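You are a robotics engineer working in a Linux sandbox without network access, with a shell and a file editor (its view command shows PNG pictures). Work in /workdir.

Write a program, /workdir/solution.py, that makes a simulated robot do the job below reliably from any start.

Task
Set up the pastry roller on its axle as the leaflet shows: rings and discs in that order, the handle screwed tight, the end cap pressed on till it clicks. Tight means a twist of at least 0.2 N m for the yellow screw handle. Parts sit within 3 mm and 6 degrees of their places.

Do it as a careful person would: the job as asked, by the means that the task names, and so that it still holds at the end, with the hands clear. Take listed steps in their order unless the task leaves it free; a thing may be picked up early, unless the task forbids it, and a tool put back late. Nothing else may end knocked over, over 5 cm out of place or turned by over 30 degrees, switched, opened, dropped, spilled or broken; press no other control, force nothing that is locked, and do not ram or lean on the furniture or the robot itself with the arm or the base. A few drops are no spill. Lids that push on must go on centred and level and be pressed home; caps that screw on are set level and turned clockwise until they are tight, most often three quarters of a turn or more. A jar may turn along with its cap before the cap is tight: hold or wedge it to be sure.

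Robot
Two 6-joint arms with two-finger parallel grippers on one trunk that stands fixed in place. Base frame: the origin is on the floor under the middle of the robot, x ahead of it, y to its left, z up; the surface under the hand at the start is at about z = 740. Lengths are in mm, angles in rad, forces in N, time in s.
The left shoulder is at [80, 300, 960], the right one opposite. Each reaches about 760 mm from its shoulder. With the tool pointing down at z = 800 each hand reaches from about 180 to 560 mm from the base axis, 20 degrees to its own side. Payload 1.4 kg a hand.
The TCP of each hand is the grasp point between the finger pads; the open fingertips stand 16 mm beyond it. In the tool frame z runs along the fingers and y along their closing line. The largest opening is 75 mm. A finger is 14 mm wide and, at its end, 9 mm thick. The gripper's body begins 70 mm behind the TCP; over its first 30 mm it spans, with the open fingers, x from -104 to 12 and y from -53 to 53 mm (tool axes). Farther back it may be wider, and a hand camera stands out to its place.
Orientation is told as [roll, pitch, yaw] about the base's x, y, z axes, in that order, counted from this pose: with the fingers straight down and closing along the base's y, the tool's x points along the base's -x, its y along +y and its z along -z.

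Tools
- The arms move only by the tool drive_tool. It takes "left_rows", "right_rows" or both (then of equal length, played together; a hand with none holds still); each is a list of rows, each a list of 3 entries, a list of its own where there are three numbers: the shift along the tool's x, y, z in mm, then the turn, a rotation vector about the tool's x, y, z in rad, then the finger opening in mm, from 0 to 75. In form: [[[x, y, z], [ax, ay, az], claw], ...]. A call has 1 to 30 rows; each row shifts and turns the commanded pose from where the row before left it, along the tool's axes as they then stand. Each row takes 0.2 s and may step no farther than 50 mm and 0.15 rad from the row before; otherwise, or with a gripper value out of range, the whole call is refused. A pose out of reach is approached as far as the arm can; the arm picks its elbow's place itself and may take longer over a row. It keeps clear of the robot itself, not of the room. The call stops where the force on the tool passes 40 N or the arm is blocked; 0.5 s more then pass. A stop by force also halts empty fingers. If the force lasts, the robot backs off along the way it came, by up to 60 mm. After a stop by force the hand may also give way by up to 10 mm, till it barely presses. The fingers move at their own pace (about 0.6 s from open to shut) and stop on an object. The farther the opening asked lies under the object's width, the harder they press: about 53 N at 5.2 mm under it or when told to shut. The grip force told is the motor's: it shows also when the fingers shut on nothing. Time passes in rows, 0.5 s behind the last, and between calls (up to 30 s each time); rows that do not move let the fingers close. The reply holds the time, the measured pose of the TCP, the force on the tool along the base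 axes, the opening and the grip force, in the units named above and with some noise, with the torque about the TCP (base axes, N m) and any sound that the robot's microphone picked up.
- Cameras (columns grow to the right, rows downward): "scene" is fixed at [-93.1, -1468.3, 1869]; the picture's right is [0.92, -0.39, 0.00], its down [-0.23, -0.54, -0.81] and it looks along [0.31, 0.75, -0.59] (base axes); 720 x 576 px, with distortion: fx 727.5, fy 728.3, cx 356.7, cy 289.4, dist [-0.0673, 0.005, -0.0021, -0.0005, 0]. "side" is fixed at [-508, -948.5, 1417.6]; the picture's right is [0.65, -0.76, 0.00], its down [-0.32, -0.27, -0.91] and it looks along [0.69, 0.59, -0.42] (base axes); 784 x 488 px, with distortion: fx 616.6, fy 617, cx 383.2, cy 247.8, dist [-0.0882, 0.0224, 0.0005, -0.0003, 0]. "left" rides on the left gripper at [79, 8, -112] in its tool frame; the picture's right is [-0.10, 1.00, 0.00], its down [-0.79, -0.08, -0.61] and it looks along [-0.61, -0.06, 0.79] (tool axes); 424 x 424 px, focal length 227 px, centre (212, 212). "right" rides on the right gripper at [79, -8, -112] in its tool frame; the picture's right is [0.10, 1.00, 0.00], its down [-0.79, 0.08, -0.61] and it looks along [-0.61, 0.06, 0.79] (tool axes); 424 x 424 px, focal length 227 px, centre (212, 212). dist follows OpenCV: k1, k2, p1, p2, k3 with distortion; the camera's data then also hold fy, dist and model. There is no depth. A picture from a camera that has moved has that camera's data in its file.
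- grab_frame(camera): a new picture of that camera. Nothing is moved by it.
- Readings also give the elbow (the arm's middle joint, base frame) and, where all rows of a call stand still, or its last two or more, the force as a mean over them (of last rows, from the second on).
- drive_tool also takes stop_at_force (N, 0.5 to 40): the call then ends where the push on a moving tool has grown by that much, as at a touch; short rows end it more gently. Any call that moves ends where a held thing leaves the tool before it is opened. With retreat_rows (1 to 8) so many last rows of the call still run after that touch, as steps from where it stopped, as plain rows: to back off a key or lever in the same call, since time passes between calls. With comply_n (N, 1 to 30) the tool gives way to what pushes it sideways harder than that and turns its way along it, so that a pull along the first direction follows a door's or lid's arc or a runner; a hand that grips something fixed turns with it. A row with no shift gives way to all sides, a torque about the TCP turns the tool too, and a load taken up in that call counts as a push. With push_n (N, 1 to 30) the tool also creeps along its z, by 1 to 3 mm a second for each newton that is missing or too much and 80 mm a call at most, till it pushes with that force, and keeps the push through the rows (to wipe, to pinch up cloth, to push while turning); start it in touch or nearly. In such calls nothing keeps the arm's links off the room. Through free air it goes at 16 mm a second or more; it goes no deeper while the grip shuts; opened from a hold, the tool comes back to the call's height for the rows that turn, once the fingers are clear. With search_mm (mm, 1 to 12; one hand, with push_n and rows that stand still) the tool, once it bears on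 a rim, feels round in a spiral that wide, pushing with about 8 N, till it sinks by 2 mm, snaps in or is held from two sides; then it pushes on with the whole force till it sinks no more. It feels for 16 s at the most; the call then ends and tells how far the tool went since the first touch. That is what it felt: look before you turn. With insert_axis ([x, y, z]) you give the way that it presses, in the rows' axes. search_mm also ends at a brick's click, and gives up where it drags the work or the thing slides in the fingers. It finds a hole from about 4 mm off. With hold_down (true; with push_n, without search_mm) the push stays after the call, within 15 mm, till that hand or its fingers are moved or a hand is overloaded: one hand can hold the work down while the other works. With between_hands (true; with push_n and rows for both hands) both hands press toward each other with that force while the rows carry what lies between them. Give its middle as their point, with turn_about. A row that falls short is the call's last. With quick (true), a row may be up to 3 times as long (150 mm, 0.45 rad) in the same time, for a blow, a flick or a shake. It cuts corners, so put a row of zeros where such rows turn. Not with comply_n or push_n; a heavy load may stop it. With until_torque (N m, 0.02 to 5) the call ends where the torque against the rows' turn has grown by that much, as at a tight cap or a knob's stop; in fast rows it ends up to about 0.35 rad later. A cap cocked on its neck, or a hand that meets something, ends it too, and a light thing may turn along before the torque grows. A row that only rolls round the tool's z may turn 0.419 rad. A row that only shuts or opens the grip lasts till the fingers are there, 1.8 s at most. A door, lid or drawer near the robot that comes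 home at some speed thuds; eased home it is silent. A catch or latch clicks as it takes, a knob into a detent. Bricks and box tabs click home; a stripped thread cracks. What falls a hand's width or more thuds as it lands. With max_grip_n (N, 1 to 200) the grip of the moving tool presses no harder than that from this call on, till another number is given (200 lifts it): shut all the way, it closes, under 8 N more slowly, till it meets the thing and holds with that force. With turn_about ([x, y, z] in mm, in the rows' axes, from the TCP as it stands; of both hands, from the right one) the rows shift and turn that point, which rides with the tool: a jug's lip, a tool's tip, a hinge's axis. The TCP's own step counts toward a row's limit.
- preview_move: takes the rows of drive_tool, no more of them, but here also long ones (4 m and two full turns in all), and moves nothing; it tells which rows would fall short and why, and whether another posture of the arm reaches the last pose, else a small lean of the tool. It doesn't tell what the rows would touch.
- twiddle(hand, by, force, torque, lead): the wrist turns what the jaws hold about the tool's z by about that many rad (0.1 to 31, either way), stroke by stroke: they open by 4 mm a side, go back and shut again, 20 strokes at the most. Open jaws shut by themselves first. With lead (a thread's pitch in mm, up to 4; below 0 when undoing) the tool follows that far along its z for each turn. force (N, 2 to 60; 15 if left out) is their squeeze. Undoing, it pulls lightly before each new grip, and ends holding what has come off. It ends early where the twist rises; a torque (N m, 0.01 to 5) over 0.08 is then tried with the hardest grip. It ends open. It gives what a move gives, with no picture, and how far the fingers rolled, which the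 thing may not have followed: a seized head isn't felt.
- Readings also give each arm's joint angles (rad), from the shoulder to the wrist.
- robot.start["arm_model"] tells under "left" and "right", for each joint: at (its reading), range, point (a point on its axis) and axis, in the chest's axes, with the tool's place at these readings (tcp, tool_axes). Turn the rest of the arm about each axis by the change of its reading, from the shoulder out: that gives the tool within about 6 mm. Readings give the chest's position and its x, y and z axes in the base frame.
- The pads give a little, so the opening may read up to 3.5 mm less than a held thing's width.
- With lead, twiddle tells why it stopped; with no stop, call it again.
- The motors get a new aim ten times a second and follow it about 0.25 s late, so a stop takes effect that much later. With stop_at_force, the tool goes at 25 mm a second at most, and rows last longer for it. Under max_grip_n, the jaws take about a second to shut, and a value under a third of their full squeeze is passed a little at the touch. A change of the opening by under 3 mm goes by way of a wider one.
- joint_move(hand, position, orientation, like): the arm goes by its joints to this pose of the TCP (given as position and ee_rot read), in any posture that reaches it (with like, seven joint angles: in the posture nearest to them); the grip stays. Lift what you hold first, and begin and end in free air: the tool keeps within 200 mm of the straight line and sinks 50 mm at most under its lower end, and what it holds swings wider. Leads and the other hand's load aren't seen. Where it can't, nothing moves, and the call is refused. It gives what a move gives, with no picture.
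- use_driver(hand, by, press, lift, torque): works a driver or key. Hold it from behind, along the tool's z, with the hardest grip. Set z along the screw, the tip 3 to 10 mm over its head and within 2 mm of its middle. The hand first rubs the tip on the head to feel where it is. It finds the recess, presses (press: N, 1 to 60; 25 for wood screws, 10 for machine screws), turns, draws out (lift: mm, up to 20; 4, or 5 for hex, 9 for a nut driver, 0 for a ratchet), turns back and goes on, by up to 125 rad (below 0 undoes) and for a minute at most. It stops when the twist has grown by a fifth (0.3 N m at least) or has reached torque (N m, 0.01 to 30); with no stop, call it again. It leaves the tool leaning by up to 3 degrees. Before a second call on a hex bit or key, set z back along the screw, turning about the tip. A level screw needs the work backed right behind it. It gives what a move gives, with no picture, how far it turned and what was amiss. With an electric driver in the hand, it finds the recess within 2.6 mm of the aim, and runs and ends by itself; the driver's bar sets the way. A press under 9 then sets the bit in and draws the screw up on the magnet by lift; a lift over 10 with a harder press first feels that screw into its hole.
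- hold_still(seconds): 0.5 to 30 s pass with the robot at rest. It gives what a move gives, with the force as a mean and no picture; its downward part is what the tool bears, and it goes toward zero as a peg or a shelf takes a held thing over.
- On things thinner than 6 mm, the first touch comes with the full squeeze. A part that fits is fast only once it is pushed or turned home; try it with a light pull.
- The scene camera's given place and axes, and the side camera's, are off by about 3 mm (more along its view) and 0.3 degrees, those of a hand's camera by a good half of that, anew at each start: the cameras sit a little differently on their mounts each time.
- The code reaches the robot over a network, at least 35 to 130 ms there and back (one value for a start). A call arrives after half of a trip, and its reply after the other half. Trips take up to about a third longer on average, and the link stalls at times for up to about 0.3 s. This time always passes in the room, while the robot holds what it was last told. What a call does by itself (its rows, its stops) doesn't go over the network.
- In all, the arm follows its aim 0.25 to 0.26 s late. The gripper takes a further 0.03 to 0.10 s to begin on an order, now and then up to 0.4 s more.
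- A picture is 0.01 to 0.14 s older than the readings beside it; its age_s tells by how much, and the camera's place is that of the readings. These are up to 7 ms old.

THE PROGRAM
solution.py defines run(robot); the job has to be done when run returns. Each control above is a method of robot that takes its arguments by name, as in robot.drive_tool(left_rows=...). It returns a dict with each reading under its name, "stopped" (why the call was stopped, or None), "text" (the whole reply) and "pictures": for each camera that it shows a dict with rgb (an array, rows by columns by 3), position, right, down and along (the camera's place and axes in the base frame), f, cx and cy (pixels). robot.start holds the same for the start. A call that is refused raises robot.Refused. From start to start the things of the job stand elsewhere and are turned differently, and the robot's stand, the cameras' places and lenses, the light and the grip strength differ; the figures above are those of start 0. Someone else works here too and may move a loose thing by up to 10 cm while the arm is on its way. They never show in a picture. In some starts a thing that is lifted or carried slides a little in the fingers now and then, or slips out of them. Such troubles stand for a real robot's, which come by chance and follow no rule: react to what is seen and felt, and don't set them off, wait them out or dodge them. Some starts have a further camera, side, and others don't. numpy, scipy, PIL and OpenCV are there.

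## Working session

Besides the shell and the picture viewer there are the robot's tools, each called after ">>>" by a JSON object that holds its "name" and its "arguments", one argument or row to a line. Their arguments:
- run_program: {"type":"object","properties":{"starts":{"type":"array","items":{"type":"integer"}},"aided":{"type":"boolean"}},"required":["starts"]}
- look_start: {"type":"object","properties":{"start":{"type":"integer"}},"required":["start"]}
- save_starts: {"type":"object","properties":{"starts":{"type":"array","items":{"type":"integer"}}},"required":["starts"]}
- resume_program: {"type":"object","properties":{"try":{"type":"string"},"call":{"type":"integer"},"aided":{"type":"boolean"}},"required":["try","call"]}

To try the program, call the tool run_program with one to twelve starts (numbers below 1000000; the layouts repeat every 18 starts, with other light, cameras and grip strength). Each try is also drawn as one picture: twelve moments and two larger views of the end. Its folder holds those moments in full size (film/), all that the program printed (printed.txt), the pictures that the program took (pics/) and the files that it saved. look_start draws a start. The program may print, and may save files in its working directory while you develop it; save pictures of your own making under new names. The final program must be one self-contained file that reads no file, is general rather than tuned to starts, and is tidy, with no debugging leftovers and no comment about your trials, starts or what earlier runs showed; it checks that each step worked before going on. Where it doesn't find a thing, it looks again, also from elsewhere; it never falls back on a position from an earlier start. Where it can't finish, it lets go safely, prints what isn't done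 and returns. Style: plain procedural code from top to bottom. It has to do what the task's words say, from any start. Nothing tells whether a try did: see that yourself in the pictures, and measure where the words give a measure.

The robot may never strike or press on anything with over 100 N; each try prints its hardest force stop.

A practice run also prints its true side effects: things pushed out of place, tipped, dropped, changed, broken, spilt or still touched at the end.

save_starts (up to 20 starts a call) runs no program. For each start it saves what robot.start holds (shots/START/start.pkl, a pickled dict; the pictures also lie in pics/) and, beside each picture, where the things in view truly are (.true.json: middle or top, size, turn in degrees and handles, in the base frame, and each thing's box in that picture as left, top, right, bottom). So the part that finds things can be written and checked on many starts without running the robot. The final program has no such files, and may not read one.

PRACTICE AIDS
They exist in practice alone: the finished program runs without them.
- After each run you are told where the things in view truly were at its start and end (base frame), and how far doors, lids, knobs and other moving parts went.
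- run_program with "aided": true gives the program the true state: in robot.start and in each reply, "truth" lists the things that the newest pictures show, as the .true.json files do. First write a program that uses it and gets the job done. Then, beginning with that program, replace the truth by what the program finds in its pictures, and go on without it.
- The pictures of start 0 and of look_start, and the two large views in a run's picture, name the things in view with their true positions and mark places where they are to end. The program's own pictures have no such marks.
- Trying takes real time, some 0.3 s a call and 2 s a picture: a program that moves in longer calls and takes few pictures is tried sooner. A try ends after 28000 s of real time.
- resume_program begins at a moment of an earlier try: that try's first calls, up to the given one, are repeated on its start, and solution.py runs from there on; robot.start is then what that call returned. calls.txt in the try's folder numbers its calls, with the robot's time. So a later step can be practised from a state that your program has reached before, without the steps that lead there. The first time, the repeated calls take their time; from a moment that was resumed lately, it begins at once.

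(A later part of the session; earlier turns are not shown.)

```bash
cd /workdir; ls; wc -l src/*.py devtail.py build.py; cat build.py; cat devtail.py
```

```text
__pycache__
ba.py
build.py
cal.pkl
cal.py
cal2.py
cal3.py
cmp.py
col.py
core.py
dev.py
devtail.py
fr.py
kin.py
kin0.py
lg.sh
mont.py
pics
replay.py
runs
s1.py
shots
show.py
solution.py
src
start0
t1.py
t10.py
t11.py
t12.py
t13.py
t14.py
t15.py
t16.py
t17.py
t18.py
t19.py
t2.py
t20.py
t21.py
t22.py
t23.py
t24.py
t25.py
t26.py
t27.py
t28.py
t29.py
t3.py
t30.py
t31.py
t4.py
t5.py
t6.py
t7.py
t8.py
t9.py
v
vis0.py
x1.py
x2.py
x3.py
x4.py
x5.py
  176 src/a_geometry.py
    4 src/a_zdev.py
  238 src/b_motion.py
  245 src/c_vision.py
  205 src/d_survey.py
  180 src/e_looking.py
  466 src/f_handling.py
  133 src/g_screwing.py
   46 src/h_job.py
   33 devtail.py
   10 build.py
 1736 total
import glob,sys,re
src=''.join(open(f).read() for f in sorted(glob.glob('/workdir/src/*.py')))
final='final' in sys.argv
if final: src=''.join(l for l in src.splitlines(True) if not l.rstrip().endswith('#D'))
open('/workdir/core.py','w').write(src)
if final: open('/workdir/solution.py','w').write(src.rstrip()+'\n')
else:
    tail=open('/workdir/devtail.py').read()
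    if len(sys.argv)>1: tail+=open(sys.argv[1]).read()
    open('/workdir/solution.py','w').write(src+tail)


import pickle as _pk, time as _time, traceback as _tb
_LOG=[];_CALLS=[];_STD=['clock','chest position','chest axes','truth']+[h+'_'+k for h in SIDE for k in ('position','ee_rot','wrist_force','ft_torque','width','gripper_force','joint angles','elbow')]
class _Logged:
    def __init__(s,r): s.r=r;s.Refused=r.Refused;s.start=r.start;s.n=0
    def __getattr__(s,name):
        def call(**kw):
            r=getattr(s.r,name)(**kw);s.n+=1
            if name=='grab_frame':
                c=kw['camera'];say(' [%d] picture'%s.n,c)
                _LOG.append(dict(n=s.n,cam=c,picture=dict(r['pictures'][c]),truth=r.get('truth'),state=_pk.dumps((arms,world))))
            else:
                x=[l for l in r['text'].split('\n') if l and l.split(':')[0] not in _STD and 'joints allow' not in l and 'mean force' not in l]
                if x or r['stopped']: say(' [%d] NOTE'%s.n,x or r['stopped'])
            s.last=r;_CALLS.append((s.n,name,kw,r['text']))
            return r
        return call
def _wrap(body):
    def run(robot):
        SAY[0]=open('say.txt','w');t=_time.time();r=_Logged(robot)
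        try: body(r)
        except Exception: say(_tb.format_exc());print(_tb.format_exc()[-400:])
        finally:
            _pk.dump(dict(log=_LOG,calls=_CALLS,truth=robot.start.get('truth'),state=(arms,world)),open('log.pkl','wb'));say('calls',r.n,'real',_time.time()-t,'cpu',_time.process_time())
    return run
def _save(name,robot): _pk.dump((arms,world),open('%s.pkl'%name,'wb'));say('SAVED',name,'at call',robot.n)
def _load(name):
    a,w=_pk.load(open('/workdir/runs/%s.pkl'%name,'rb'));arms.clear();arms.update(a);world.clear();world.update({'heard':'',**w})
def _load_at(run,n):
    e=[e for e in _pk.load(open('/workdir/runs/%s/log.pkl'%run,'rb'))['log'] if e['n']==n][0]
    a,w=_pk.loads(e['state']);arms.clear();arms.update(a);world.clear();world.update(w)
if 'run' in globals(): run=_wrap(run)
```

```bash
cd /workdir; cat src/a_geometry.py src/a_zdev.py src/b_motion.py
```

```text
"""Set up the pastry roller: rings and discs on the axle, handle screwed tight, end cap clicked on.

Lengths are in mm and angles in rad, in the robot's base frame.
"""
import cv2
import numpy as np
from scipy.optimize import least_squares

TABLE_Z = 740.0
ORDER = ["white", "disc", "orange", "disc", "green", "disc", "blue", "disc", "white"]
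NAMES = {"white": "white guide ring", "disc": "fluted disc", "orange": "orange ring", "green": "green ring",
         "blue": "blue ring", "handle": "screw handle", "cap": "end cap"}
HEIGHT = {"white": 10, "disc": 10, "orange": 18, "green": 18, "blue": 18, "handle": 64, "cap": 17.5}
RADIUS = {"white": 28, "disc": 26.5, "orange": 24, "green": 24, "blue": 24, "handle": 17, "cap": 14}
BOARD_HALF, BOARD_TOP, PEG_PITCH, PEG_SEAT = 122.0, 8.0, 86.0, 16.0
AXLE_SEAT, AXLE_TIP, SPIGOT = 74.0, 201.0, 7.0
TIGHT = 0.35  # N m: the twist that the handle must bear, with a margin over the 0.2 asked for
STAND = np.array([41.0, 41.0, 8.0])

UP = np.array([0.0, 0.0, 1.0])
DOWN = np.diag([-1.0, 1.0, -1.0])
SIDE = {"left": 1, "right": -1}

arms = {}
world = {}


class Unfinished(Exception):
    """The job cannot be taken any further."""


# ---------------------------------------------------------------- geometry

def norm(v):
    return np.linalg.norm(v, axis=-1)


def wrap(angle, period=2 * np.pi):
    return (angle + period / 2) % period - period / 2


def rotation(vector):
    return cv2.Rodrigues(np.asarray(vector, float))[0]


def rotation_vector(R):
    skew = (R[..., [2, 0, 1], [1, 2, 0]] - R[..., [1, 2, 0], [2, 0, 1]]) / 2
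    angle = np.arctan2(norm(skew), (np.trace(R, axis1=-2, axis2=-1) - 1) / 2)
    return skew / np.sinc(angle / np.pi)[..., None]


def about(axis, angle):
    """Rotation matrices about base axis 0, 1 or 2."""
    i, j = (axis + 1) % 3, (axis + 2) % 3
    R = np.zeros(np.shape(angle) + (3, 3))
    R[..., axis, axis] = 1
    R[..., i, i] = R[..., j, j] = np.cos(angle)
    R[..., j, i] = np.sin(angle)
    R[..., i, j] = -np.sin(angle)
    return R


def turned(R, v):
    return np.einsum("...ij,...j->...i", R, v)


def attitude(yaw, tilt):
    """Tool axes with a level closing line and the fingers leaning by tilt toward the heading yaw."""
    return about(2, yaw) @ about(1, -tilt) @ DOWN


def yaw_and_tilt(R):
    yaw = np.arctan2(-R[0, 1], R[1, 1])
    return yaw, np.arctan2(R[0, 2] * np.cos(yaw) + R[1, 2] * np.sin(yaw), -R[2, 2])


def heading(yaw):
    return np.stack([np.cos(yaw), np.sin(yaw), 0 * yaw], -1)


def circle(radius, z, count=36):
    return radius * heading(np.arange(count) * 2 * np.pi / count) + z * UP


def drum(radius, low, high, count=36):
    return np.vstack([circle(radius, low, count), circle(radius, high, count)])


def slab(half, low, high):
    return np.array([[x, y, z] for x in (-half, half) for y in (-half, half) for z in (low, high)], float)


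# ---------------------------------------------------------------- arm model

JOINT_LOW = np.array([-2.583, -1.536, 0.035, -1.536, 0.035, -2.059])
JOINT_HIGH = np.array([3.019, 2.059, 3.054, 1.536, 3.107, 2.059])
UPPER_ARM, FOREARM, FOREARM_ANGLE = 264.0, np.hypot(245, 60), np.arctan2(245, 60)
WRIST_DROP, WRIST_TO_TCP = 74.0, np.array([44.0, 0.0, 166.3])

# What sets an arm's true pose apart from its readings, and how large each term is apt to be.
OFFSETS, SHIFT, LEAN, LENGTHS = slice(0, 6), slice(6, 9), slice(9, 11), slice(11, 13)
SAG, TOOL, MOUNT, PLAY = slice(13, 17), slice(17, 20), slice(20, 23), 23
ERROR_SPREAD = np.r_[0.02, 0.03, 0.03, 0.08, 0.04, 0.04, 20, 8, 8, 0.01, 0.02, 2, 2,
                     [0.005] * 4, [0.8] * 3, [0.003] * 3, 0.0007]
USUAL_PLAY = 0.0024
AS_READ = np.zeros(len(ERROR_SPREAD))


def arm_base(hand, errors):
    return np.array([60.0, 300.0 * SIDE[hand], 960.0]) + errors[SHIFT], rotation([*errors[LEAN], 0])


def link_pitches(q):
    fore = q[..., 1] + q[..., 2] - np.pi / 2
    return q[..., 1], fore + FOREARM_ANGLE, fore + q[..., 3] - np.pi / 2


def joint_errors(q, errors):
    upper, fore, wrist = np.sin(link_pitches(q))
    sag, zero = errors[SAG], 0 * upper
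    return errors[OFFSETS] + np.stack([zero, sag[0] * upper + sag[1] * fore, sag[2] * fore,
                                       sag[3] * wrist, zero, zero], -1)


def forward(hand, q, errors):
    """TCP, tool axes and the arm's corner points (elbow, wrist, wrist centre, wrist motor)."""
    side = SIDE[hand]
    q = q + joint_errors(q, errors)
    base, lean = arm_base(hand, errors)
    plane = lean @ about(2, -side * q[..., 0])
    upper, fore, last = (plane @ about(1, pitch) for pitch in link_pitches(q))
    elbow = base + 20 * plane[..., 0] + (UPPER_ARM + errors[LENGTHS][0]) * upper[..., 2]
    wrist = elbow + (FOREARM + errors[LENGTHS][1]) * fore[..., 2]
    centre = wrist - WRIST_DROP * last[..., 2]
    R = last @ about(0, side * (q[..., 4] - np.pi / 2)) @ about(2, side * q[..., 5]) @ DOWN
    return centre + R @ (WRIST_TO_TCP + errors[TOOL]), R, (elbow, wrist, centre, centre + 62 * last[..., 0])


def inverse(hand, p, R, errors):
    """Joint readings that bring the TCP to this pose; nan where it is out of reach."""
    side = SIDE[hand]
    base, lean = arm_base(hand, errors)
    centre = (p - R @ (WRIST_TO_TCP + errors[TOOL]) - base) @ lean
    swing = np.arctan2(centre[..., 1], centre[..., 0])
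    M = about(2, -swing) @ lean.T @ R @ DOWN
    pitch = np.arctan2(M[..., 0, 2], M[..., 2, 2])
    out = norm(centre[..., :2]) - 20 + WRIST_DROP * np.sin(pitch)
    up = centre[..., 2] + WRIST_DROP * np.cos(pitch)
    a, b = np.array([UPPER_ARM, FOREARM]) + errors[LENGTHS]
    with np.errstate(invalid="ignore"):
        bend = np.arccos((out ** 2 + up ** 2 - a * a - b * b) / (2 * a * b))
    shoulder = np.arctan2(out, up) - np.arctan2(b * np.sin(bend), a + b * np.cos(bend))
    q = np.stack([-side * swing, shoulder, np.pi / 2 + bend - FOREARM_ANGLE,
                  np.pi / 2 + pitch - shoulder - bend + FOREARM_ANGLE,
                  np.pi / 2 - side * np.arcsin(np.clip(M[..., 1, 2], -1, 1)),
                  side * np.arctan2(M[..., 1, 0], M[..., 1, 1])], -1)
    return q - joint_errors(q - joint_errors(q, errors), errors)


def link_angles(q, play, errors):
    """The first joint's link trails its motor by some play, on the side it last moved from."""
    return q - np.multiply.outer(play, np.eye(6)[0]) * (USUAL_PLAY + errors[PLAY])


def tool_pose(hand):
    arm = arms[hand]
    return forward(hand, link_angles(arm["q"], arm["play"], arm["errors"]), arm["errors"])[:2]


def camera_pose(hand, q, play, errors):
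    p, R, _ = forward(hand, link_angles(q, play, errors), errors)
    place, axes = arms[hand]["camera"]
    R = R @ rotation(errors[MOUNT])
    return p + R @ place, R @ axes


np.set_printoptions(suppress=True, linewidth=220, precision=2)  #D
SAY = [None]  #D
def say(*a):  #D
    if SAY[0]: print(*a, file=SAY[0], flush=True)  #D

# ---------------------------------------------------------------- moving

FRICTION_LAG = np.array([3.4, 11, 7, 6, 6.5, 6]) / 1000
STIFFNESS = np.array([80, 90, 80, 40, 12, 12]) * 1000.0


def meet_arm(start, hand):
    """Set up an arm's state from the first readings."""
    roll, pitch, yaw = start[hand + "_ee_rot"]
    R, picture = about(2, yaw) @ about(1, pitch) @ about(0, roll) @ DOWN, start["pictures"][hand]
    q = np.delete(start[hand + "_joint angles"], 2)
    mount = (picture["position"] - np.array(start[hand + "_position"])) @ R, R.T @ axes_of(picture)
    arms[hand] = {"q": q, "aim": q, "lag": np.zeros(6), "bias": np.zeros(6), "play": 0.0, "errors": AS_READ,
                  "claw": 75.0, "width": start[hand + "_width"], "held": None, "sightings": [],
                  "told": mount, "camera": mount}


def note(hand, reply, path=None):
    """Take in the readings after a move that went along this path of joint angles."""
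    arm, q = arms[hand], np.delete(reply[hand + "_joint angles"], 2)
    swings = [q[0]] if path is None else path[:, 0] + np.linspace(1, 0, len(path), False)[::-1] * (q[0] - path[-1, 0])
    for step in np.diff([arm["q"][0], *swings]):
        arm["play"] = np.clip(arm["play"] + step / USUAL_PLAY, -1, 1)
    arm.update(q=q, width=reply[hand + "_width"], force=np.array(reply[hand + "_wrist_force"]),
               torque=np.array(reply[hand + "_ft_torque"]))
    world["heard"] += reply["text"].partition("heard:")[2].partition("\n")[0]
    return reply


def follow(robot, hand, path, push=None, **options):
    """Drive through these joint angles, one row each, with each aim leading by the joint's friction.

    With push the hand is in touch with something, and the aims also lead by what presses it down so hard.
    """
    arm, aims = arms[hand], [arms[hand]["aim"]]
    for step, q in zip(np.diff([arm["q"], *path], axis=0), path):
        arm["lag"] = arm["lag"] + (np.sign(step) * FRICTION_LAG - arm["lag"]) * (1 - np.exp(-abs(step) / 0.0015))
        heights = forward(hand, q + 0.001 * np.eye(7, 6), AS_READ)[0][:, 2] * 1000
        aims.append(q + arm["bias"] + arm["lag"] - (push or 0) * (heights[:6] - heights[6]) / STIFFNESS)
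    p, R, _ = forward(hand, np.array(aims[:2]), AS_READ)
    lead_in = int(max(norm(p[1] - p[0]) / 40, norm(rotation_vector(R[0].T @ R[1])) / 0.135))
    aims[:2], path = np.linspace(*aims[:2], lead_in + 2), np.vstack([path[0]] * lead_in + [path])
    p, R, _ = forward(hand, np.array(aims), AS_READ)
    rows = [[((p[i + 1] - p[i]) @ R[i]).tolist(), rotation_vector(R[i].T @ R[i + 1]).tolist(), float(arm["claw"])]
            for i in range(len(path))]
    for first in range(0, len(rows), 30):
        reply = robot.drive_tool(**{hand + "_rows": rows[first:first + 30]}, **options)
        if "out of reach" in reply["text"]:
            reply = {**reply, "stopped": "out of reach"}
        note(hand, reply, None if reply["stopped"] else path[first:first + 30])
        if reply["stopped"]:
            arm.update(aim=arm["q"], lag=np.zeros(6), bias=np.zeros(6))
            return reply
    arm["aim"] = aims[-1]
    if push is None:
        arm["bias"] = arm["bias"] + 0.6 * np.clip(path[-1] - arm["q"], -0.02, 0.02)
    return reply


def eased(hand, first, last):
    """Joint angles from one posture to another, starting and ending gently."""
    p, R, _ = forward(hand, np.linspace(first, last, 9), AS_READ)
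    turn = max(norm(rotation_vector(R[i].T @ R[i + 1])) for i in range(8))
    count = int(8 * max(norm(np.diff(p, axis=0)).max() / 26, turn / 0.075)) + 2
    return first + (last - first) * (0.5 - 0.5 * np.cos(np.arange(1, count + 1) * np.pi / count))[:, None]


def trace(robot, hand, places, axes, **options):
    """Move the TCP through these poses, one row each."""
    arm = arms[hand]
    path = inverse(hand, places, axes, arm["errors"])
    if np.isnan(path).any():
        raise Unfinished("a move is out of the arm's reach")
    play, link = arm["play"], link_angles(arm["q"], arm["play"], arm["errors"])[0]
    for q in path:
        play, link = np.clip(play + (q[0] - link) / 0.0006, -1, 1), q[0]
        q[0] += play * (USUAL_PLAY + arm["errors"][PLAY])
    return follow(robot, hand, path, **options)


def glide(robot, hand, p, R, step=12.0, **options):
    """Move the TCP in a straight line."""
    p0, R0 = tool_pose(hand)
    turn = rotation_vector(R @ R0.T)
    count = int(max(norm(p - p0) / step, norm(turn) / 0.06)) + 1
    shares = np.arange(1, count + 1) / count
    axes = np.array([rotation(share * turn) @ R0 for share in shares])
    return trace(robot, hand, p0 + shares[:, None] * (p - p0), axes, **options)


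def settle(robot, hand, p, R, across=1.0, upright=1.2):
    """Correct for the joints' friction until the TCP rests at this pose."""
    for _ in range(8):
        miss = tool_pose(hand)[0] - p
        say("   settle", miss)  #D
        if norm(miss[:2]) < across and abs(miss[2]) < upright:
            break
        glide(robot, hand, p, R)


def set_claw(robot, hand, opening, force=200):
    arms[hand]["claw"] = opening
    rows = [[[0, 0, 0], [0, 0, 0], float(opening)]] * 2
    return note(hand, robot.drive_tool(**{hand + "_rows": rows}, max_grip_n=force))


# ---------------------------------------------------------------- keeping clear

SHELF = np.array([[-70, -425, 790], [170, 425, 850]])
MAST = np.array([-46, 0])


def hand_balls(hand, opening):
    """The gripper and its camera as balls (x, y, z, radius) in the tool frame; the first 16 are the fingertips."""
    rows = [(11.5, -2.5, 2.5, 9, 2), (4, -7, 2.5, 9, 3), (-5, -13, 2.5, 11, 3), (-18, -24, 3, 14, 3),
            (-33, -34, 3, 18, 3), (-48, -48, 2, 22, 4), (-64, -94, 2, 24, 6)]
    balls = [[x, side * (opening + thick) / 2, z, thick / 2 + 0.5]
             for z, low, high, thick, count in rows for x in np.linspace(low, high, count) for side in (-1, 1)]
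    balls += [[x, y, -87, 18] for x in np.linspace(-88, -4, 4) for y in np.linspace(-38, 38, 4)]
    balls += [[-44, 0, z, 33] for z in (-120, -150)] + [[x, 8 * SIDE[hand], -112, 11] for x in (15, 40)]
    return np.array(balls + [[79, 8 * SIDE[hand], -112, 20]], float)


def arm_balls(hand, q, opening, held=None):
    """Centres and radii of balls that cover the hand, what it holds, the wrist and the forearm."""
    p, R, (elbow, wrist, centre, motor) = forward(hand, q, arms[hand]["errors"])
    balls = hand_balls(hand, opening)
    if held:
        rim = RADIUS[held["kind"]] - 8
        points = held["p"] + drum(rim, 6, max(6, HEIGHT[held["kind"]] - 6), 6) @ held["R"].T
        balls = np.vstack([balls, np.c_[points, np.full(len(points), 8)]])
    across = 14 * heading(np.pi / 2 - SIDE[hand] * q[..., 0])
    links = [wrist + share * (elbow - wrist) + side * across for share in (0, 0.13, 0.27, 0.45) for side in (-1, 1)]
    links += [centre, motor, (centre + wrist) / 2, wrist + 0.65 * (elbow - wrist)]
    centres = np.concatenate([p[..., None, :] + balls[:, :3] @ np.swapaxes(R, -1, -2), np.stack(links, -2)], -2)
    return centres, np.r_[balls[:, 3], [35] * 8, [38] * 4]


def posts(skip=None):
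    """What stands on the table as upright cylinders: x, y, radius, top."""
    found = [[*part["p"][:2], RADIUS[part["kind"]], part["p"][2] + HEIGHT[part["kind"]] + 25 * norm(part["R"][:2, 2])]
             for part in world["parts"] + world["stack"] if part is not skip]
    found += [[*peg[:2], 12, peg[2] + 7] for peg in pegs()]
    if "axle" in world:
        x, y, z = world["axle"]["p"]
        found += [[x, y, 26, z + 45], [x, y, 17, z + AXLE_SEAT], [x, y, 6, z + AXLE_TIP]]
    else:
        found += [[*world["board"]["p"][:2], 400, TABLE_Z + AXLE_TIP]]
    return np.array(found)


def outside(excess):
    return norm(np.maximum(excess, 0)) + np.minimum(excess.max(-1), 0)


def clearance(hand, q, opening, held=None, skip=None, floor=TABLE_Z, slack=0.05):
    """Least room between the arm in these postures and all else; far below zero where a joint is near its limit."""
    reachable = ((q > JOINT_LOW + slack) & (q < JOINT_HIGH - slack)).all(-1) & (q[..., 2] > 0.4 + slack)
    result = np.full(reachable.shape, -99.0)
    centres, radii = arm_balls(hand, q[reachable], opening, held)
    height = centres[..., 2]
    fingertips = np.arange(len(radii)) < 16
    room = height - floor + 20 * fingertips * (floor == TABLE_Z)
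    room = np.minimum(room, np.hypot(on_map(world["from clutter"], centres), np.maximum(height - TABLE_Z - 45, 0))
                      + 99 * fingertips)
    room = np.minimum(room, outside(np.maximum(SHELF[0] - centres, centres - SHELF[1])) - 8)
    room = np.minimum(room, norm(centres[..., :2] - MAST) - 90)
    on_board = abs((centres - world["board"]["p"]) @ world["board"]["R"]) - [BOARD_HALF, BOARD_HALF, BOARD_TOP]
    room = np.minimum(room, outside(on_board) + 10 * (on_board[..., :2].max(-1) < 0) * fingertips)
    room = np.minimum(room, np.maximum(before_leaflet(centres), height - TABLE_Z - 270))
    if "axle" in world:
        room = np.minimum(room, outside(abs(from_stand(centres)) - STAND))
    room = np.minimum(room, norm(centres[..., :2] - [60, 300 * SIDE[hand]]) - 60 + np.maximum(height - 1010, 0))
    for x, y, radius, top in posts(skip):
        aside, above = np.hypot(centres[..., 0] - x, centres[..., 1] - y) - radius, height - top
        room = np.minimum(room, np.hypot(np.maximum(aside, 0), np.maximum(above, 0)))
    other = "left" if hand == "right" else "right"
    for point in forward(other, arms[other]["q"], AS_READ)[2]:
        room = np.minimum(room, norm(centres - point) - 110)
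    result[reachable] = (room - radii).min(-1)
    return result


def usual_margin(hand):
    return 22 if len(arms[hand]["sightings"]) > 2 else 50


def find_way(hand, goal, margin):
    """The shortest way to a posture, by up to two detours, that keeps this margin: a list of legs, or None."""
    arm = arms[hand]

    def room(q):
        return clearance(hand, q, max(arm["width"], arm["claw"]), arm["held"], floor=TABLE_Z + 1, slack=0.0)

    def length(first, last):
        return norm((last - first) * [450, 400, 350, 150, 120, 80])

    def passable(first, last):
        way = np.linspace(first, last, int(length(first, last) / min(14, margin)) + 2)
        needed = np.min([0 * way[:, 0] + margin] + [free - 3 + 0.12 * length(q, way) for q, free in ends], 0)
        return (room(way) >= needed).all()

    def detours(q):
        p, R, _ = forward(hand, q, arm["errors"])
        shifts = np.array([[-back, aside, up] for up in (0, 40, 90, 160, 240) for back in (0, 50, 110, 180, 260)
                           for aside in (0, -70, 70)])[1:] @ about(2, -SIDE[hand] * q[0]).T
        options = inverse(hand, p + shifts, np.array([R] * len(shifts)), arm["errors"])
        return [q] + [option for option in options[room(options) > margin] if passable(q, option)]

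    ends = [(q, room(q[None])[0]) for q in (arm["q"], goal)]
    if passable(arm["q"], goal):
        return [(arm["q"], goal)]
    arrivals = detours(goal)
    ways = [[arm["q"], a, b, goal] for a in detours(arm["q"]) for b in arrivals]
    for way in sorted(ways, key=lambda way: sum(map(length, way, way[1:])))[:400]:
        if passable(way[1], way[2]):
            return [(first, last) for first, last in zip(way, way[1:]) if first is not last]
    return None


def travel(robot, hand, goal):
    """Go to a posture, keeping clear of everything. False if there is no way or the move was stopped."""
    for margin in usual_margin(hand) * np.array([1, 0.55, 0.25]):
        legs = find_way(hand, goal, margin)
        if legs:
            say("  travel", hand, len(legs), margin, forward(hand, goal, arms[hand]["errors"])[0])  #D
            return not follow(robot, hand, np.vstack([eased(hand, *leg) for leg in legs] + [goal] * 3))["stopped"]
    say("  NO WAY", hand, arms[hand]["q"], goal, forward(hand, goal, arms[hand]["errors"])[0])  #D
    return False


def park(robot, hand):
    """Swing an arm out to its own side, clear of the work and of the fixed cameras' view."""
    yaw = 0.8 * SIDE[hand]
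    p = np.array([60, 300 * SIDE[hand], 1070]) + 220 * heading(np.float64(yaw))
    return travel(robot, hand, inverse(hand, p, attitude(yaw, 0.35), AS_READ))
```

```bash
cd /workdir; cat src/c_vision.py src/d_survey.py
```

```text
# ---------------------------------------------------------------- pictures

def colour_masks(image):
    red, green, blue = np.moveaxis(image, -1, 0)
    warm, mild, value = np.log(red / green), np.log(green / blue), image.max(-1)
    grey = (abs(warm - 0.01) < 0.09) & (abs(mild - 0.01) < 0.14)
    masks = {
        "yellow": (mild > 0.7) & (warm < 0.12 + 0.16 * mild) & (warm > -0.1) & (value > 45),
        "orange": (warm > 0.42) & (mild > 0.45) & (warm > 0.2 + 0.2 * mild) & (value > 60),
        "green": (warm < -0.25) & (mild > 0.38) & (value > 25),
        "blue": (mild < -0.2) & (warm < -0.2) & (value > 30),
        "white": grey & (value > 125),
        "grey": grey & (value > 45),
        "black": (value < 85) & (abs(warm) < 0.25) & (abs(mild) < 0.25),
        "wood": (warm > 0.13) & (warm < 0.5) & (mild > 0.15) & (mild < 0.62) & (value > 45),
        "table": (warm < -0.09) & (warm > -0.3) & (mild > -0.06) & (mild < 0.22) & (value > 70),
    }
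    return {name: mask.astype(np.float32) for name, mask in masks.items()}


def axes_of(picture):
    u, _, v = np.linalg.svd(np.array([picture["right"], picture["down"], picture["along"]]).T)
    return u @ v


def develop(picture, camera):
    """Turn a picture into a view: colours balanced on the mint table top, sorted into masks."""
    raw = picture["rgb"].astype(np.float32) + 2
    warm, mild = np.log(raw[..., 0] / raw[..., 1]), np.log(raw[..., 1] / raw[..., 2])
    table = (warm < -0.05) & (warm > -0.35) & (mild > -0.05) & (mild < 0.35) & (raw[..., 1] > 70)
    gains = world.setdefault("gains", {})
    if table.mean() > 0.04:
        gains[camera] = np.float32([142, 170, 162]) / np.median(raw[table], 0)
    image = raw * gains.get(camera, np.float32(1))
    return {"image": image, "masks": colour_masks(image), "p": np.array(picture["position"], float),
            "R": axes_of(picture), "f": np.array([picture["f"], picture.get("fy", picture["f"])]),
            "centre": np.array([picture["cx"], picture["cy"]]) - 0.5,
            "dist": np.array(picture.get("dist", np.zeros(5)), float), "in_front": []}


def project(view, points):
    local = (points - view["p"]) @ view["R"]
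    x, y = np.moveaxis(local[..., :2] / np.maximum(local[..., 2:], 5), -1, 0)
    k1, k2, p1, p2, k3 = view["dist"]
    r = np.minimum(x * x + y * y, 2)
    stretch = 1 + r * (k1 + r * (k2 + r * k3))
    bent = np.stack([x * stretch + 2 * p1 * x * y + p2 * (r + 2 * x * x),
                     y * stretch + p1 * (r + 2 * y * y) + 2 * p2 * x * y], -1)
    return view["centre"] + view["f"] * bent


def back_project(view, pixels, z):
    flat = cv2.undistortPoints(((pixels - view["centre"]) / view["f"])[:, None], np.eye(3), view["dist"])[:, 0]
    rays = np.c_[flat, np.ones(len(flat))] @ view["R"].T
    return view["p"] + rays * ((z - view["p"][2]) / np.minimum(rays[:, 2:], -1e-3))


def sample(image, pixels):
    grid = pixels.reshape(-1, pixels.shape[-2], 2).astype(np.float32)
    values = [cv2.remap(image, grid[i:i + 30000], None, cv2.INTER_LINEAR) for i in range(0, len(grid), 30000)]
    return np.concatenate(values).reshape(pixels.shape[:-1] + image.shape[2:])


def in_picture(view, pixels, border=4):
    size = np.array(view["image"].shape[1::-1])
    return ((pixels > border) & (pixels < size - 1 - border)).all(-1)


# ---------------------------------------------------------------- shapes

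def ring_shape(colour, face, radius, bevel):
    return [(colour, np.vstack([drum(face, 0, 18), drum(radius, bevel, 18 - bevel)]))]


FINGERTIP = np.array([[6.5, 0, 14.5], [6.5, 2.5, 14.5], [-5, 0, 15.4], [7.1, 0, -12], [7.1, 6.7, -12], [-26.7, 0, -12]])
FINGER = np.vstack([FINGERTIP, [[x, y, -66] for x in (-68, 12) for y in (0, 34)]])
PALM = np.array([[x, y, z] for x in (-104, 14) for y in (-72, 72) for z in (-100, -64)], float)


def finger_pair(finger, opening):
    return [(finger + [0, opening / 2, 0]) * [1, side, 1] for side in (-1, 1)]


# Each kind of thing as convex pieces with their colours, standing on its own origin.
SHAPES = {
    "white": [("white", circle(28.2, 9.7))],
    "disc": [("yellow", drum(13, 0, 10))]
            + [("yellow", drum(9.5, 4.1, 6.5, 24) + centre) for centre in circle(16.75, 0, 12)],
    "orange": ring_shape("orange", 20.6, 23.2, 1.5),
    "green": ring_shape("green", 21.2, 23.5, 2.3),
    "blue": ring_shape("blue", 21.3, 23.8, 1.5),
    "handle": [("yellow", np.vstack([drum(16.2, 0, 6), drum(17, 0.8, 5.2)])),
               ("yellow", drum(13.9, 6, 57, 6)), ("yellow", drum(4.5, 57, 64))],
    "cap": [("black", np.vstack([drum(13.6, 0, 13), circle(10, 15.7)]))],
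    "fingertips": [("black", tip) for tip in finger_pair(FINGERTIP, 75)],
    "board": [("wood", slab(121.75, 7, 7))],
    "axle": [("yellow", drum(16.6, 69.6, AXLE_SEAT)), ("yellow", drum(12.9, 45, 69.6)),
             ("any", drum(5.9, AXLE_SEAT, 185)), ("any", drum(3.5, 185, AXLE_TIP))],
}
SHAPES.update({"close " + kind: SHAPES[kind] + [("any", circle(6.8, HEIGHT[kind]))] for kind in ORDER})
SHAPES.update({"close white": [("any", drum(27.8, 0.4, 9.6)), ("any", circle(27.8, 9.7)), ("any", circle(6.8, 10))],
               "close handle": SHAPES["handle"], "close cap": SHAPES["cap"]})
SYMMETRY = {"disc": np.pi / 6, "handle": np.pi / 3}


def new_thing(kind, p, yaw=0.0):
    return {"kind": kind, "p": np.array(p, float), "R": about(2, yaw)}


def pieces(thing):
    return [(colour, thing["p"] + points @ thing["R"].T) for colour, points in SHAPES[thing["kind"]]]


def paint(canvas, view, points, value):
    pixels = np.clip(project(view, points), -3000, 3000)
    cv2.fillConvexPoly(canvas, cv2.convexHull(np.int32(np.round(pixels * 16))), value, shift=4)


def outline(view, points):
    """Points along a convex piece's outline, two pixels apart, with their outward normals."""
    pixels = project(view, points)
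    first = cv2.convexHull(pixels.astype(np.float32), returnPoints=False).ravel()
    second = np.roll(first, -1)
    sides = pixels[second] - pixels[first]
    ends = np.r_[0, np.cumsum(norm(sides))]
    places = np.arange(1, ends[-1], max(2, ends[-1] / 500))
    k = np.searchsorted(ends, places) - 1
    share = ((places - ends[k]) / norm(sides)[k])[:, None]
    normals = sides[k, ::-1] * [1, -1] / norm(sides)[k, None]
    return points[first[k]] * (1 - share) + points[second[k]] * share, normals


def visible_outlines(view, things, others):
    """For each thing, the stretches of its outline that nothing known hides: (index, colour, points, normals)."""
    layers = [(norm(points.mean(0) - view["p"]) + 1e4 * (thing["kind"] == "board"), index, colour, points)
              for index, thing in enumerate(things + others) for colour, points in pieces(thing)
              if ((points - view["p"]) @ view["R"][:, 2]).min() > 15]
    layers.sort(key=lambda layer: -layer[0])
    canvas = np.full(view["image"].shape[:2], -1, np.int32)
    for rank, layer in enumerate(layers):
        paint(canvas, view, layer[3], rank)
    for points in view["in_front"]:
        paint(canvas, view, points, len(layers))
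    colours = np.array([layer[2] for layer in layers] + ["", ""])
    found = []
    for rank, (_, index, colour, points) in enumerate(layers):
        if index < len(things):
            points, normals = outline(view, points)
            pixels = project(view, points)
            free = in_picture(view, pixels)
            for step in (1.6, 3):
                column, row = np.int32(np.round(pixels + step * normals) * free[:, None]).T
                beyond = canvas[row, column]
                free &= (beyond <= rank) & ((colours[beyond] != colour) | (beyond == rank) | (colour == "any"))
            if free.any():
                found.append((index, colour, points[free], normals[free]))
    return found


def find_edges(view, colour, pixels, normals, reach):
    """How far along each normal the edge of this colour lies, and whether there is one."""
    steps = np.arange(-reach - 2.5, reach + 2.6, 0.5)
    line = pixels[:, None] + steps[:, None] * normals[:, None]
    profile, rows, k = sample(view["image"], line), np.arange(len(line)), np.arange(5, len(steps) - 5)
    contrast = np.minimum(norm(profile[:, k - 2] - profile[:, k + 2]) / 22, 1.2)
    contrast += 0.002 * norm(profile[:, k - 1] - profile[:, k + 1])
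    if colour != "any":
        total = np.c_[np.zeros(len(line)), np.cumsum(sample(view["masks"][colour], line), 1)]
        coloured = (total[:, k] - total[:, k - 5] - total[:, k + 6] + total[:, k + 1]) / 5
        contrast = 0.6 * (contrast + coloured) if view.get("close up") else coloured
    best = np.argmax(contrast - 0.25 * abs(steps[k]) / reach, 1)
    window = profile[rows[:, None], k[best, None] + np.arange(-5, 6)]
    inside, outside = window[:, :2].mean(1), window[:, -2:].mean(1)
    jump = inside - outside
    share = np.einsum("nsc,nc->ns", window - outside[:, None], jump) / (norm(jump)[:, None] ** 2 + 1)
    offsets = steps[k[best]] - 2.75 + 0.5 * np.clip(share, 0, 1).sum(1)
    found = (contrast[rows, best] > 0.6) & (norm(jump) > 12) & in_picture(view, pixels + offsets[:, None] * normals)
    if colour == "wood":
        found &= colour_masks(outside + 1)["table"] > 0
    return offsets, found


def nudged(body, change):
    return {**body, "p": body["p"] + change[:3], "R": rotation(change[3:]) @ body["R"]}


def align(view, things, spreads, camera_spread=0.0, others=(), reaches=(6, 4, 2.5, 2)):
    """Fit the things and the camera to the picture's edges.

    A spread is a 6 x 6 matrix, or its diagonal, that tells how far a body may shift and turn.
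    Gives the fitted view and things, the share of each outline that was matched, and the covariance.
    """
    prior = np.zeros((6 * len(things) + 7,) * 2)
    for i, spread in enumerate([camera_spread, *spreads]):
        prior[6 * i:6 * i + 6, 6 * i:6 * i + 6] = spread if np.ndim(spread) == 2 else np.eye(6) * spread
    prior[-1, -1] = 0.25
    x, information = np.zeros(len(prior)), np.eye(len(prior))
    matched, expected = np.zeros(len(things)), np.zeros(len(things))

    def bodies():
        change = (prior @ x)[:-1].reshape(-1, 6)
        return nudged(view, change[0]), [nudged(thing, c) for thing, c in zip(things, change[1:])]

    for reach in reaches:
        seen, placed = bodies()
        rows, misses, owners = [np.zeros((0, len(x)))], [np.zeros(0)], [np.zeros(0, int)]
        expected[:] = 0
        for index, colour, points, normals in visible_outlines(seen, placed, list(others)):
            pixels = project(seen, points)
            offsets, found = find_edges(seen, colour, pixels, normals, reach)
            slope = np.stack([((project(seen, points + 0.1 * e) - pixels) * normals).sum(1) for e in np.eye(3)], 1) * 10
            row = np.zeros((len(points), len(x)))
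            row[:, :6] = -np.c_[slope, np.cross(points - seen["p"], slope)]
            row[:, 6 * index + 6:6 * index + 12] = np.c_[slope, np.cross(points - placed[index]["p"], slope)]
            row[:, -1] = 1
            rows.append(row[found] @ prior)
            misses.append(offsets[found])
            owners.append(np.full(found.sum(), index))
            expected[index] += len(points)
        rows, misses, owners = np.vstack(rows), np.concatenate(misses), np.concatenate(owners)
        misses = misses + rows[:, :-1] @ x[:-1]
        for scale in (reach, reach / 2, reach / 3, reach / 3):
            weights = 1 / (1 + ((misses - rows @ x) / scale) ** 2) / max(0.8, reach / 3) ** 2
            information = np.eye(len(x)) + rows.T @ (rows * weights[:, None])
            x = np.linalg.solve(information, rows.T @ (weights * misses))
        matched = np.bincount(owners, abs(misses - rows @ x) < 1, len(things))
    return *bodies(), matched / np.maximum(expected, 12), prior @ np.linalg.inv(information) @ prior.T


def fit_thing(view, thing, spread, others=(), reaches=(8, 5, 3, 2, 2)):
    """Fit one thing, trying its lobes or corners both ways. Gives the thing and the share matched."""
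    turns = (0, SYMMETRY[thing["kind"]] / 2) if thing["kind"] in SYMMETRY else (0,)
    fits = [align(view, [{**thing, "R": thing["R"] @ about(2, turn)}], [spread], 0.0, others, reaches)
            for turn in turns]
    best = max(fits, key=lambda fit: fit[2][0])
    return best[1][0], best[2][0]


def fit_closely(view, part, spread, others=(), reaches=(3, 2, 2)):
    """Fit a part that is nearly in place, also by its hole and by edges that gloss or shade has paled."""
    model = {**part, "kind": "close " + part["kind"]}
    _, (fitted,), (share,), _ = align({**view, "close up": True}, [model], [spread], 0.0, others, reaches)
    return {**fitted, "kind": part["kind"], "score": share}


# ---------------------------------------------------------------- finding things

def in_workspace(p):
    reach = np.minimum(*(norm(p[..., :2] - [60, 300 * side]) for side in SIDE.values()))
    inside = (p[..., 0] > 120) & (reach < 800)
    return inside & (before_leaflet(p) > 0) if "leaflet" in world else inside


def before_leaflet(p):
    """How far a point lies in front of the plane in which the leaflet leans."""
    foot, toward = world["leaflet"]
    return 0.87 * ((foot - p) @ toward + 0.57 * (p[..., 2] - TABLE_Z))


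def open_mask(view, colour, known):
    """A colour's mask without the pixels that the fingers or known things account for."""
    hidden = np.zeros(view["image"].shape[:2], np.uint8)
    for points in view["in_front"] + [points for thing in known for _, points in pieces(thing)]:
        if ((points - view["p"]) @ view["R"][:, 2]).min() > 5:
            paint(hidden, view, points, 1)
    return view["masks"][colour] * (1 - cv2.dilate(hidden, np.ones((3, 3), np.uint8)))


def spot(view, kind, z, known=(), R=np.eye(3)):
    """Places at height z where a patch has this kind's colour, size and shape: (score, place), best first."""
    colour = SHAPES[kind][0][0]
    body = np.vstack([points for c, points in SHAPES[kind] if c == colour])
    body = body[::max(1, len(body) // 40)] @ R.T
    middle = (body.min(0) + body.max(0)) / 2
    mask, ground = open_mask(view, colour, known), np.maximum(view["masks"]["table"], view["masks"]["wood"])
    pixels = np.argwhere(mask > 0)[:, ::-1].astype(float)
    if not len(pixels):
        return []
    cells = np.round((back_project(view, pixels, z + middle[2]) - middle) / 3) @ [1, 1j, 0]
    places = np.unique(cells)
    places = np.c_[3 * places.real, 3 * places.imag, np.full(len(places), z)]
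    places = places[in_workspace(places)]
    if len(places):
        places = places[sample(ground, project(view, places[:, None] + middle + circle(42, 0, 10))).mean(1) > 0.15]
    if not len(places):
        return []
    corners = project(view, places[:, None] + body)
    rim = np.take_along_axis(corners, np.argmax(corners @ circle(1, 0, 16)[:, :2].T, 1)[..., None], 1)
    centre = (rim.min(1, keepdims=True) + rim.max(1, keepdims=True)) / 2
    spokes = rim - centre
    inner = np.concatenate([centre + share * spokes for share in (0.6, 0.8)], 1)
    outer = centre + spokes * (1.2 + 1.5 / (norm(spokes)[..., None] + 0.1))
    score = sample(mask, inner).mean(1) * (1 - sample(mask, outer).mean(1)) * (norm(spokes).mean(1) > 3)
    if kind == "axle":
        score *= sample(view["masks"]["grey"], project(view, places[:, None] + circle(30, 10, 12))).mean(1)
    else:
        score *= np.minimum(1, sample(ground, outer).mean(1) / 0.5)
    found = []
    while score.max() > 0.3 and len(found) < 8:
        best = np.argmax(score)
        found.append((score[best], places[best]))
        score[norm(places - places[best]) < 36] = 0
    return found


def find_board(view):
    """The peg board as the best square of wood and parts on the table: (score, thing)."""
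    grid = np.stack(np.meshgrid(np.arange(0, 900, 4.0), np.arange(-800, 800, 4.0), TABLE_Z + BOARD_TOP), -1)[:, :, 0]
    pixels, masks = project(view, grid), view["masks"]
    plan = sample(masks["wood"] + 0.7 * (masks["yellow"] - masks["table"]), pixels)
    offsets = np.stack(np.meshgrid(*[np.arange(-200, 201, 4.0)] * 2, 0), -1)[:, :, 0]
    best = (0, None)
    for yaw in np.arange(0, np.pi / 2, 0.04):
        edge = abs(offsets @ about(2, yaw)).max(-1)
        inner, outer = edge < BOARD_HALF, (edge >= BOARD_HALF) & (edge < BOARD_HALF + 20)
        score = cv2.filter2D(plan, -1, np.float32(inner / inner.sum() - 0.6 * outer / outer.sum()))
        score *= in_workspace(grid)
        k = np.unravel_index(np.argmax(score), score.shape)
        if score[k] > best[0]:
            best = (score[k], new_thing("board", grid[k] - BOARD_TOP * UP, yaw))
    return best


def find_leaflet(view):
    """The leaning leaflet behind the board: (score, (a point of its foot, the heading toward it))."""
    yaw, distance = np.meshgrid(np.arange(-1.6, 1.61, 0.035), np.arange(170, 460, 5.0))
    along, across = heading(yaw)[..., None, :], heading(yaw + np.pi / 2)[..., None, :]
    foot = world["board"]["p"] + distance[..., None, None] * along + np.linspace(-130, 130, 27)[:, None] * across
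    slope = 0.57 * along + UP
    grey = view["image"].mean(-1)
    inked = np.float32(cv2.morphologyEx(grey, cv2.MORPH_BLACKHAT, np.ones((9, 9), np.uint8)) > 35)
    face = np.concatenate([project(view, foot + height * slope) for height in range(30, 200, 20)], -2)
    score = (sample(view["masks"]["table"], project(view, foot - 12 * along)).mean(-1)
             * sample(view["masks"]["grey"], project(view, foot + 10 * slope)).mean(-1)
             * sample(view["masks"]["grey"], face).mean(-1) * np.minimum(1, 8 * sample(inked, face).mean(-1)))
    k = np.unravel_index(np.argmax(score), score.shape)
    return score[k], (world["board"]["p"] + distance[k] * heading(yaw[k]), heading(yaw[k]))


def pegs():
    board = world["board"]
    grid = np.array([[i * PEG_PITCH, j * PEG_PITCH, PEG_SEAT] for i in (-1, 0, 1) for j in (-1, 0, 1)])
    return board["p"] + grid @ board["R"].T


def beyond_board(p):
    """How far a place lies outside the board's edge; below zero on it."""
    return abs((p - world["board"]["p"]) @ world["board"]["R"])[..., :2].max(-1) - BOARD_HALF


def from_stand(p):
    """A place in the axes of the stand's square plate, which lies in line with the leaflet."""
    toward = world["leaflet"][1]
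    return (p - world["axle"]["p"]) @ np.array([toward, np.cross(UP, toward), UP]).T


def ground_at(p):
    return TABLE_Z + BOARD_TOP * (beyond_board(p) < 0)


TABLE_GRID = np.stack(np.meshgrid(np.arange(-200, 1000, 8.0), np.arange(-900, 900, 8.0), TABLE_Z), -1)[:, :, 0]


def mark_bare(view):
    """Note where a view shows the bare table. All else, but for the job's own things, counts as clutter."""
    world["bare"] |= sample(open_mask(view, "table", []), project(view, TABLE_GRID)) > 0.9
    world["bare"] |= beyond_board(TABLE_GRID) < 20
    for part in world["parts"]:
        world["bare"] |= norm((TABLE_GRID - part["p"])[..., :2]) < RADIUS[part["kind"]] + 20
    if "axle" in world:
        world["bare"] |= abs(from_stand(TABLE_GRID)).max(-1) < STAND[0] + 20
    bare = cv2.morphologyEx(np.uint8(world["bare"]), cv2.MORPH_CLOSE, np.ones((3, 3), np.uint8))
    core = cv2.findNonZero(cv2.erode(bare, np.ones((5, 5), np.uint8)))
    clutter = cv2.fillConvexPoly(np.zeros_like(bare), cv2.convexHull(core), 1) > bare
    world["from clutter"] = 8 * cv2.distanceTransform(np.uint8(~clutter), cv2.DIST_L2, 3)


def on_map(chart, p):
    """What a chart of the table holds at these places."""
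    cells = np.int32(np.round((p - TABLE_GRID[0, 0])[..., 1::-1] / 8))
    row, column = np.moveaxis(np.clip(cells, 0, np.array(chart.shape) - 1), -1, 0)
    return chart[row, column]


def fixtures():
    return ([world["axle"]] if "axle" in world else []) + world["stack"]


def rests_level(kind, p):
    """Whether a part at this place has a peg's seat, the board or the table under it."""
    from_peg = norm((pegs() - p)[:, :2]).min()
    if p[2] == TABLE_Z + PEG_SEAT:
        return kind in ORDER and from_peg < 9
    return p[2] == ground_at(p) and (from_peg - 12 if p[2] > TABLE_Z else beyond_board(p)) > RADIUS[kind] - 5


def examine(view, guess, others):
    """Fit a part to a view: level on what lies under it or, where that fits clearly worse, leaning."""
    kind, half = guess["kind"], HEIGHT[guess["kind"]] / 2
    rough, coloured = fit_thing(view, guess, [8, 8, 5, 0.15, 0.15, 0.12], others)
    free = fit_closely(view, rough, [4, 4, 4, 0.1, 0.1, 0.1], others, (4, 3, 2, 2))
    fits = [{**free, "score": free["score"] - 0.12, "level": False}]
    for z in (TABLE_Z, TABLE_Z + BOARD_TOP, TABLE_Z + PEG_SEAT):
        p = back_project(view, project(view, free["p"] + half * free["R"][:, 2])[None], z + half)[0]
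        p[2] = z
        if rests_level(kind, p):
            level = new_thing(kind, p, np.arctan2(free["R"][1, 0], free["R"][0, 0]))
            fits.append({**fit_closely(view, level, [4, 4, 0, 0, 0, 0.1], others, (4, 3, 2, 2)), "level": True})
    best = max(fits, key=lambda fit: fit["score"])
    best["dbg"] = np.array([coloured] + [f["score"] for f in fits])  #D
    return {**best, "score": min(best["score"], coloured + 0.25)}


def candidates(view, kinds):
    """Rough places where a view shows something like a part of these kinds, best first."""
    found = [{**new_thing(kind, p), "score": score}
             for kind in kinds for score, p in spot(view, kind, TABLE_Z + BOARD_TOP, fixtures())]
    return sorted(found, key=lambda thing: -thing["score"])


def in_plain_sight(view, thing):
    """Whether a view shows nearly all of a thing's outline, large enough to judge it."""
    points = thing["p"] + drum(RADIUS[thing["kind"]], 0, HEIGHT[thing["kind"]], 8) @ thing["R"].T
    if norm(thing["p"] - view["p"]) > 2.2 * view["f"][0] or not in_picture(view, project(view, points)).all():
        return False
    hidden = np.zeros(view["image"].shape[:2], np.uint8)
    for front in view["in_front"]:
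        paint(hidden, view, front, 255)
    return sample(hidden, project(view, points)).mean() < 20


def update_parts(view):
    """Bring the list of loose parts in line with a hand camera's view."""
    seen = []
    for guess in candidates(view, set(world["wanted"])):
        sight = view["p"] - guess["p"]
        steepness = sight[2] / norm(sight)
        if in_plain_sight(view, guess) and steepness > 0.3 and all(norm(p["p"] - guess["p"]) > 20 for p in seen):
            part = examine(view, guess, fixtures())
            if part["score"] > 0.72:
                seen.append({**part, "score": part["score"] - norm(sight) / 2000 - 0.25 * (1 - steepness)})
    for part in world["parts"]:
        part["score"] -= 0.2 * in_plain_sight(view, part)
    kept = []
    for part in sorted(seen + world["parts"], key=lambda part: -part["score"]):
        room = sum(other["kind"] == part["kind"] for other in kept) < world["wanted"].count(part["kind"])
        if room and part["score"] > 0.25 and all(norm((other["p"] - part["p"])[:2]) > 25 for other in kept):
            kept.append(part)
    world["parts"] = kept
    mark_bare(view)
```

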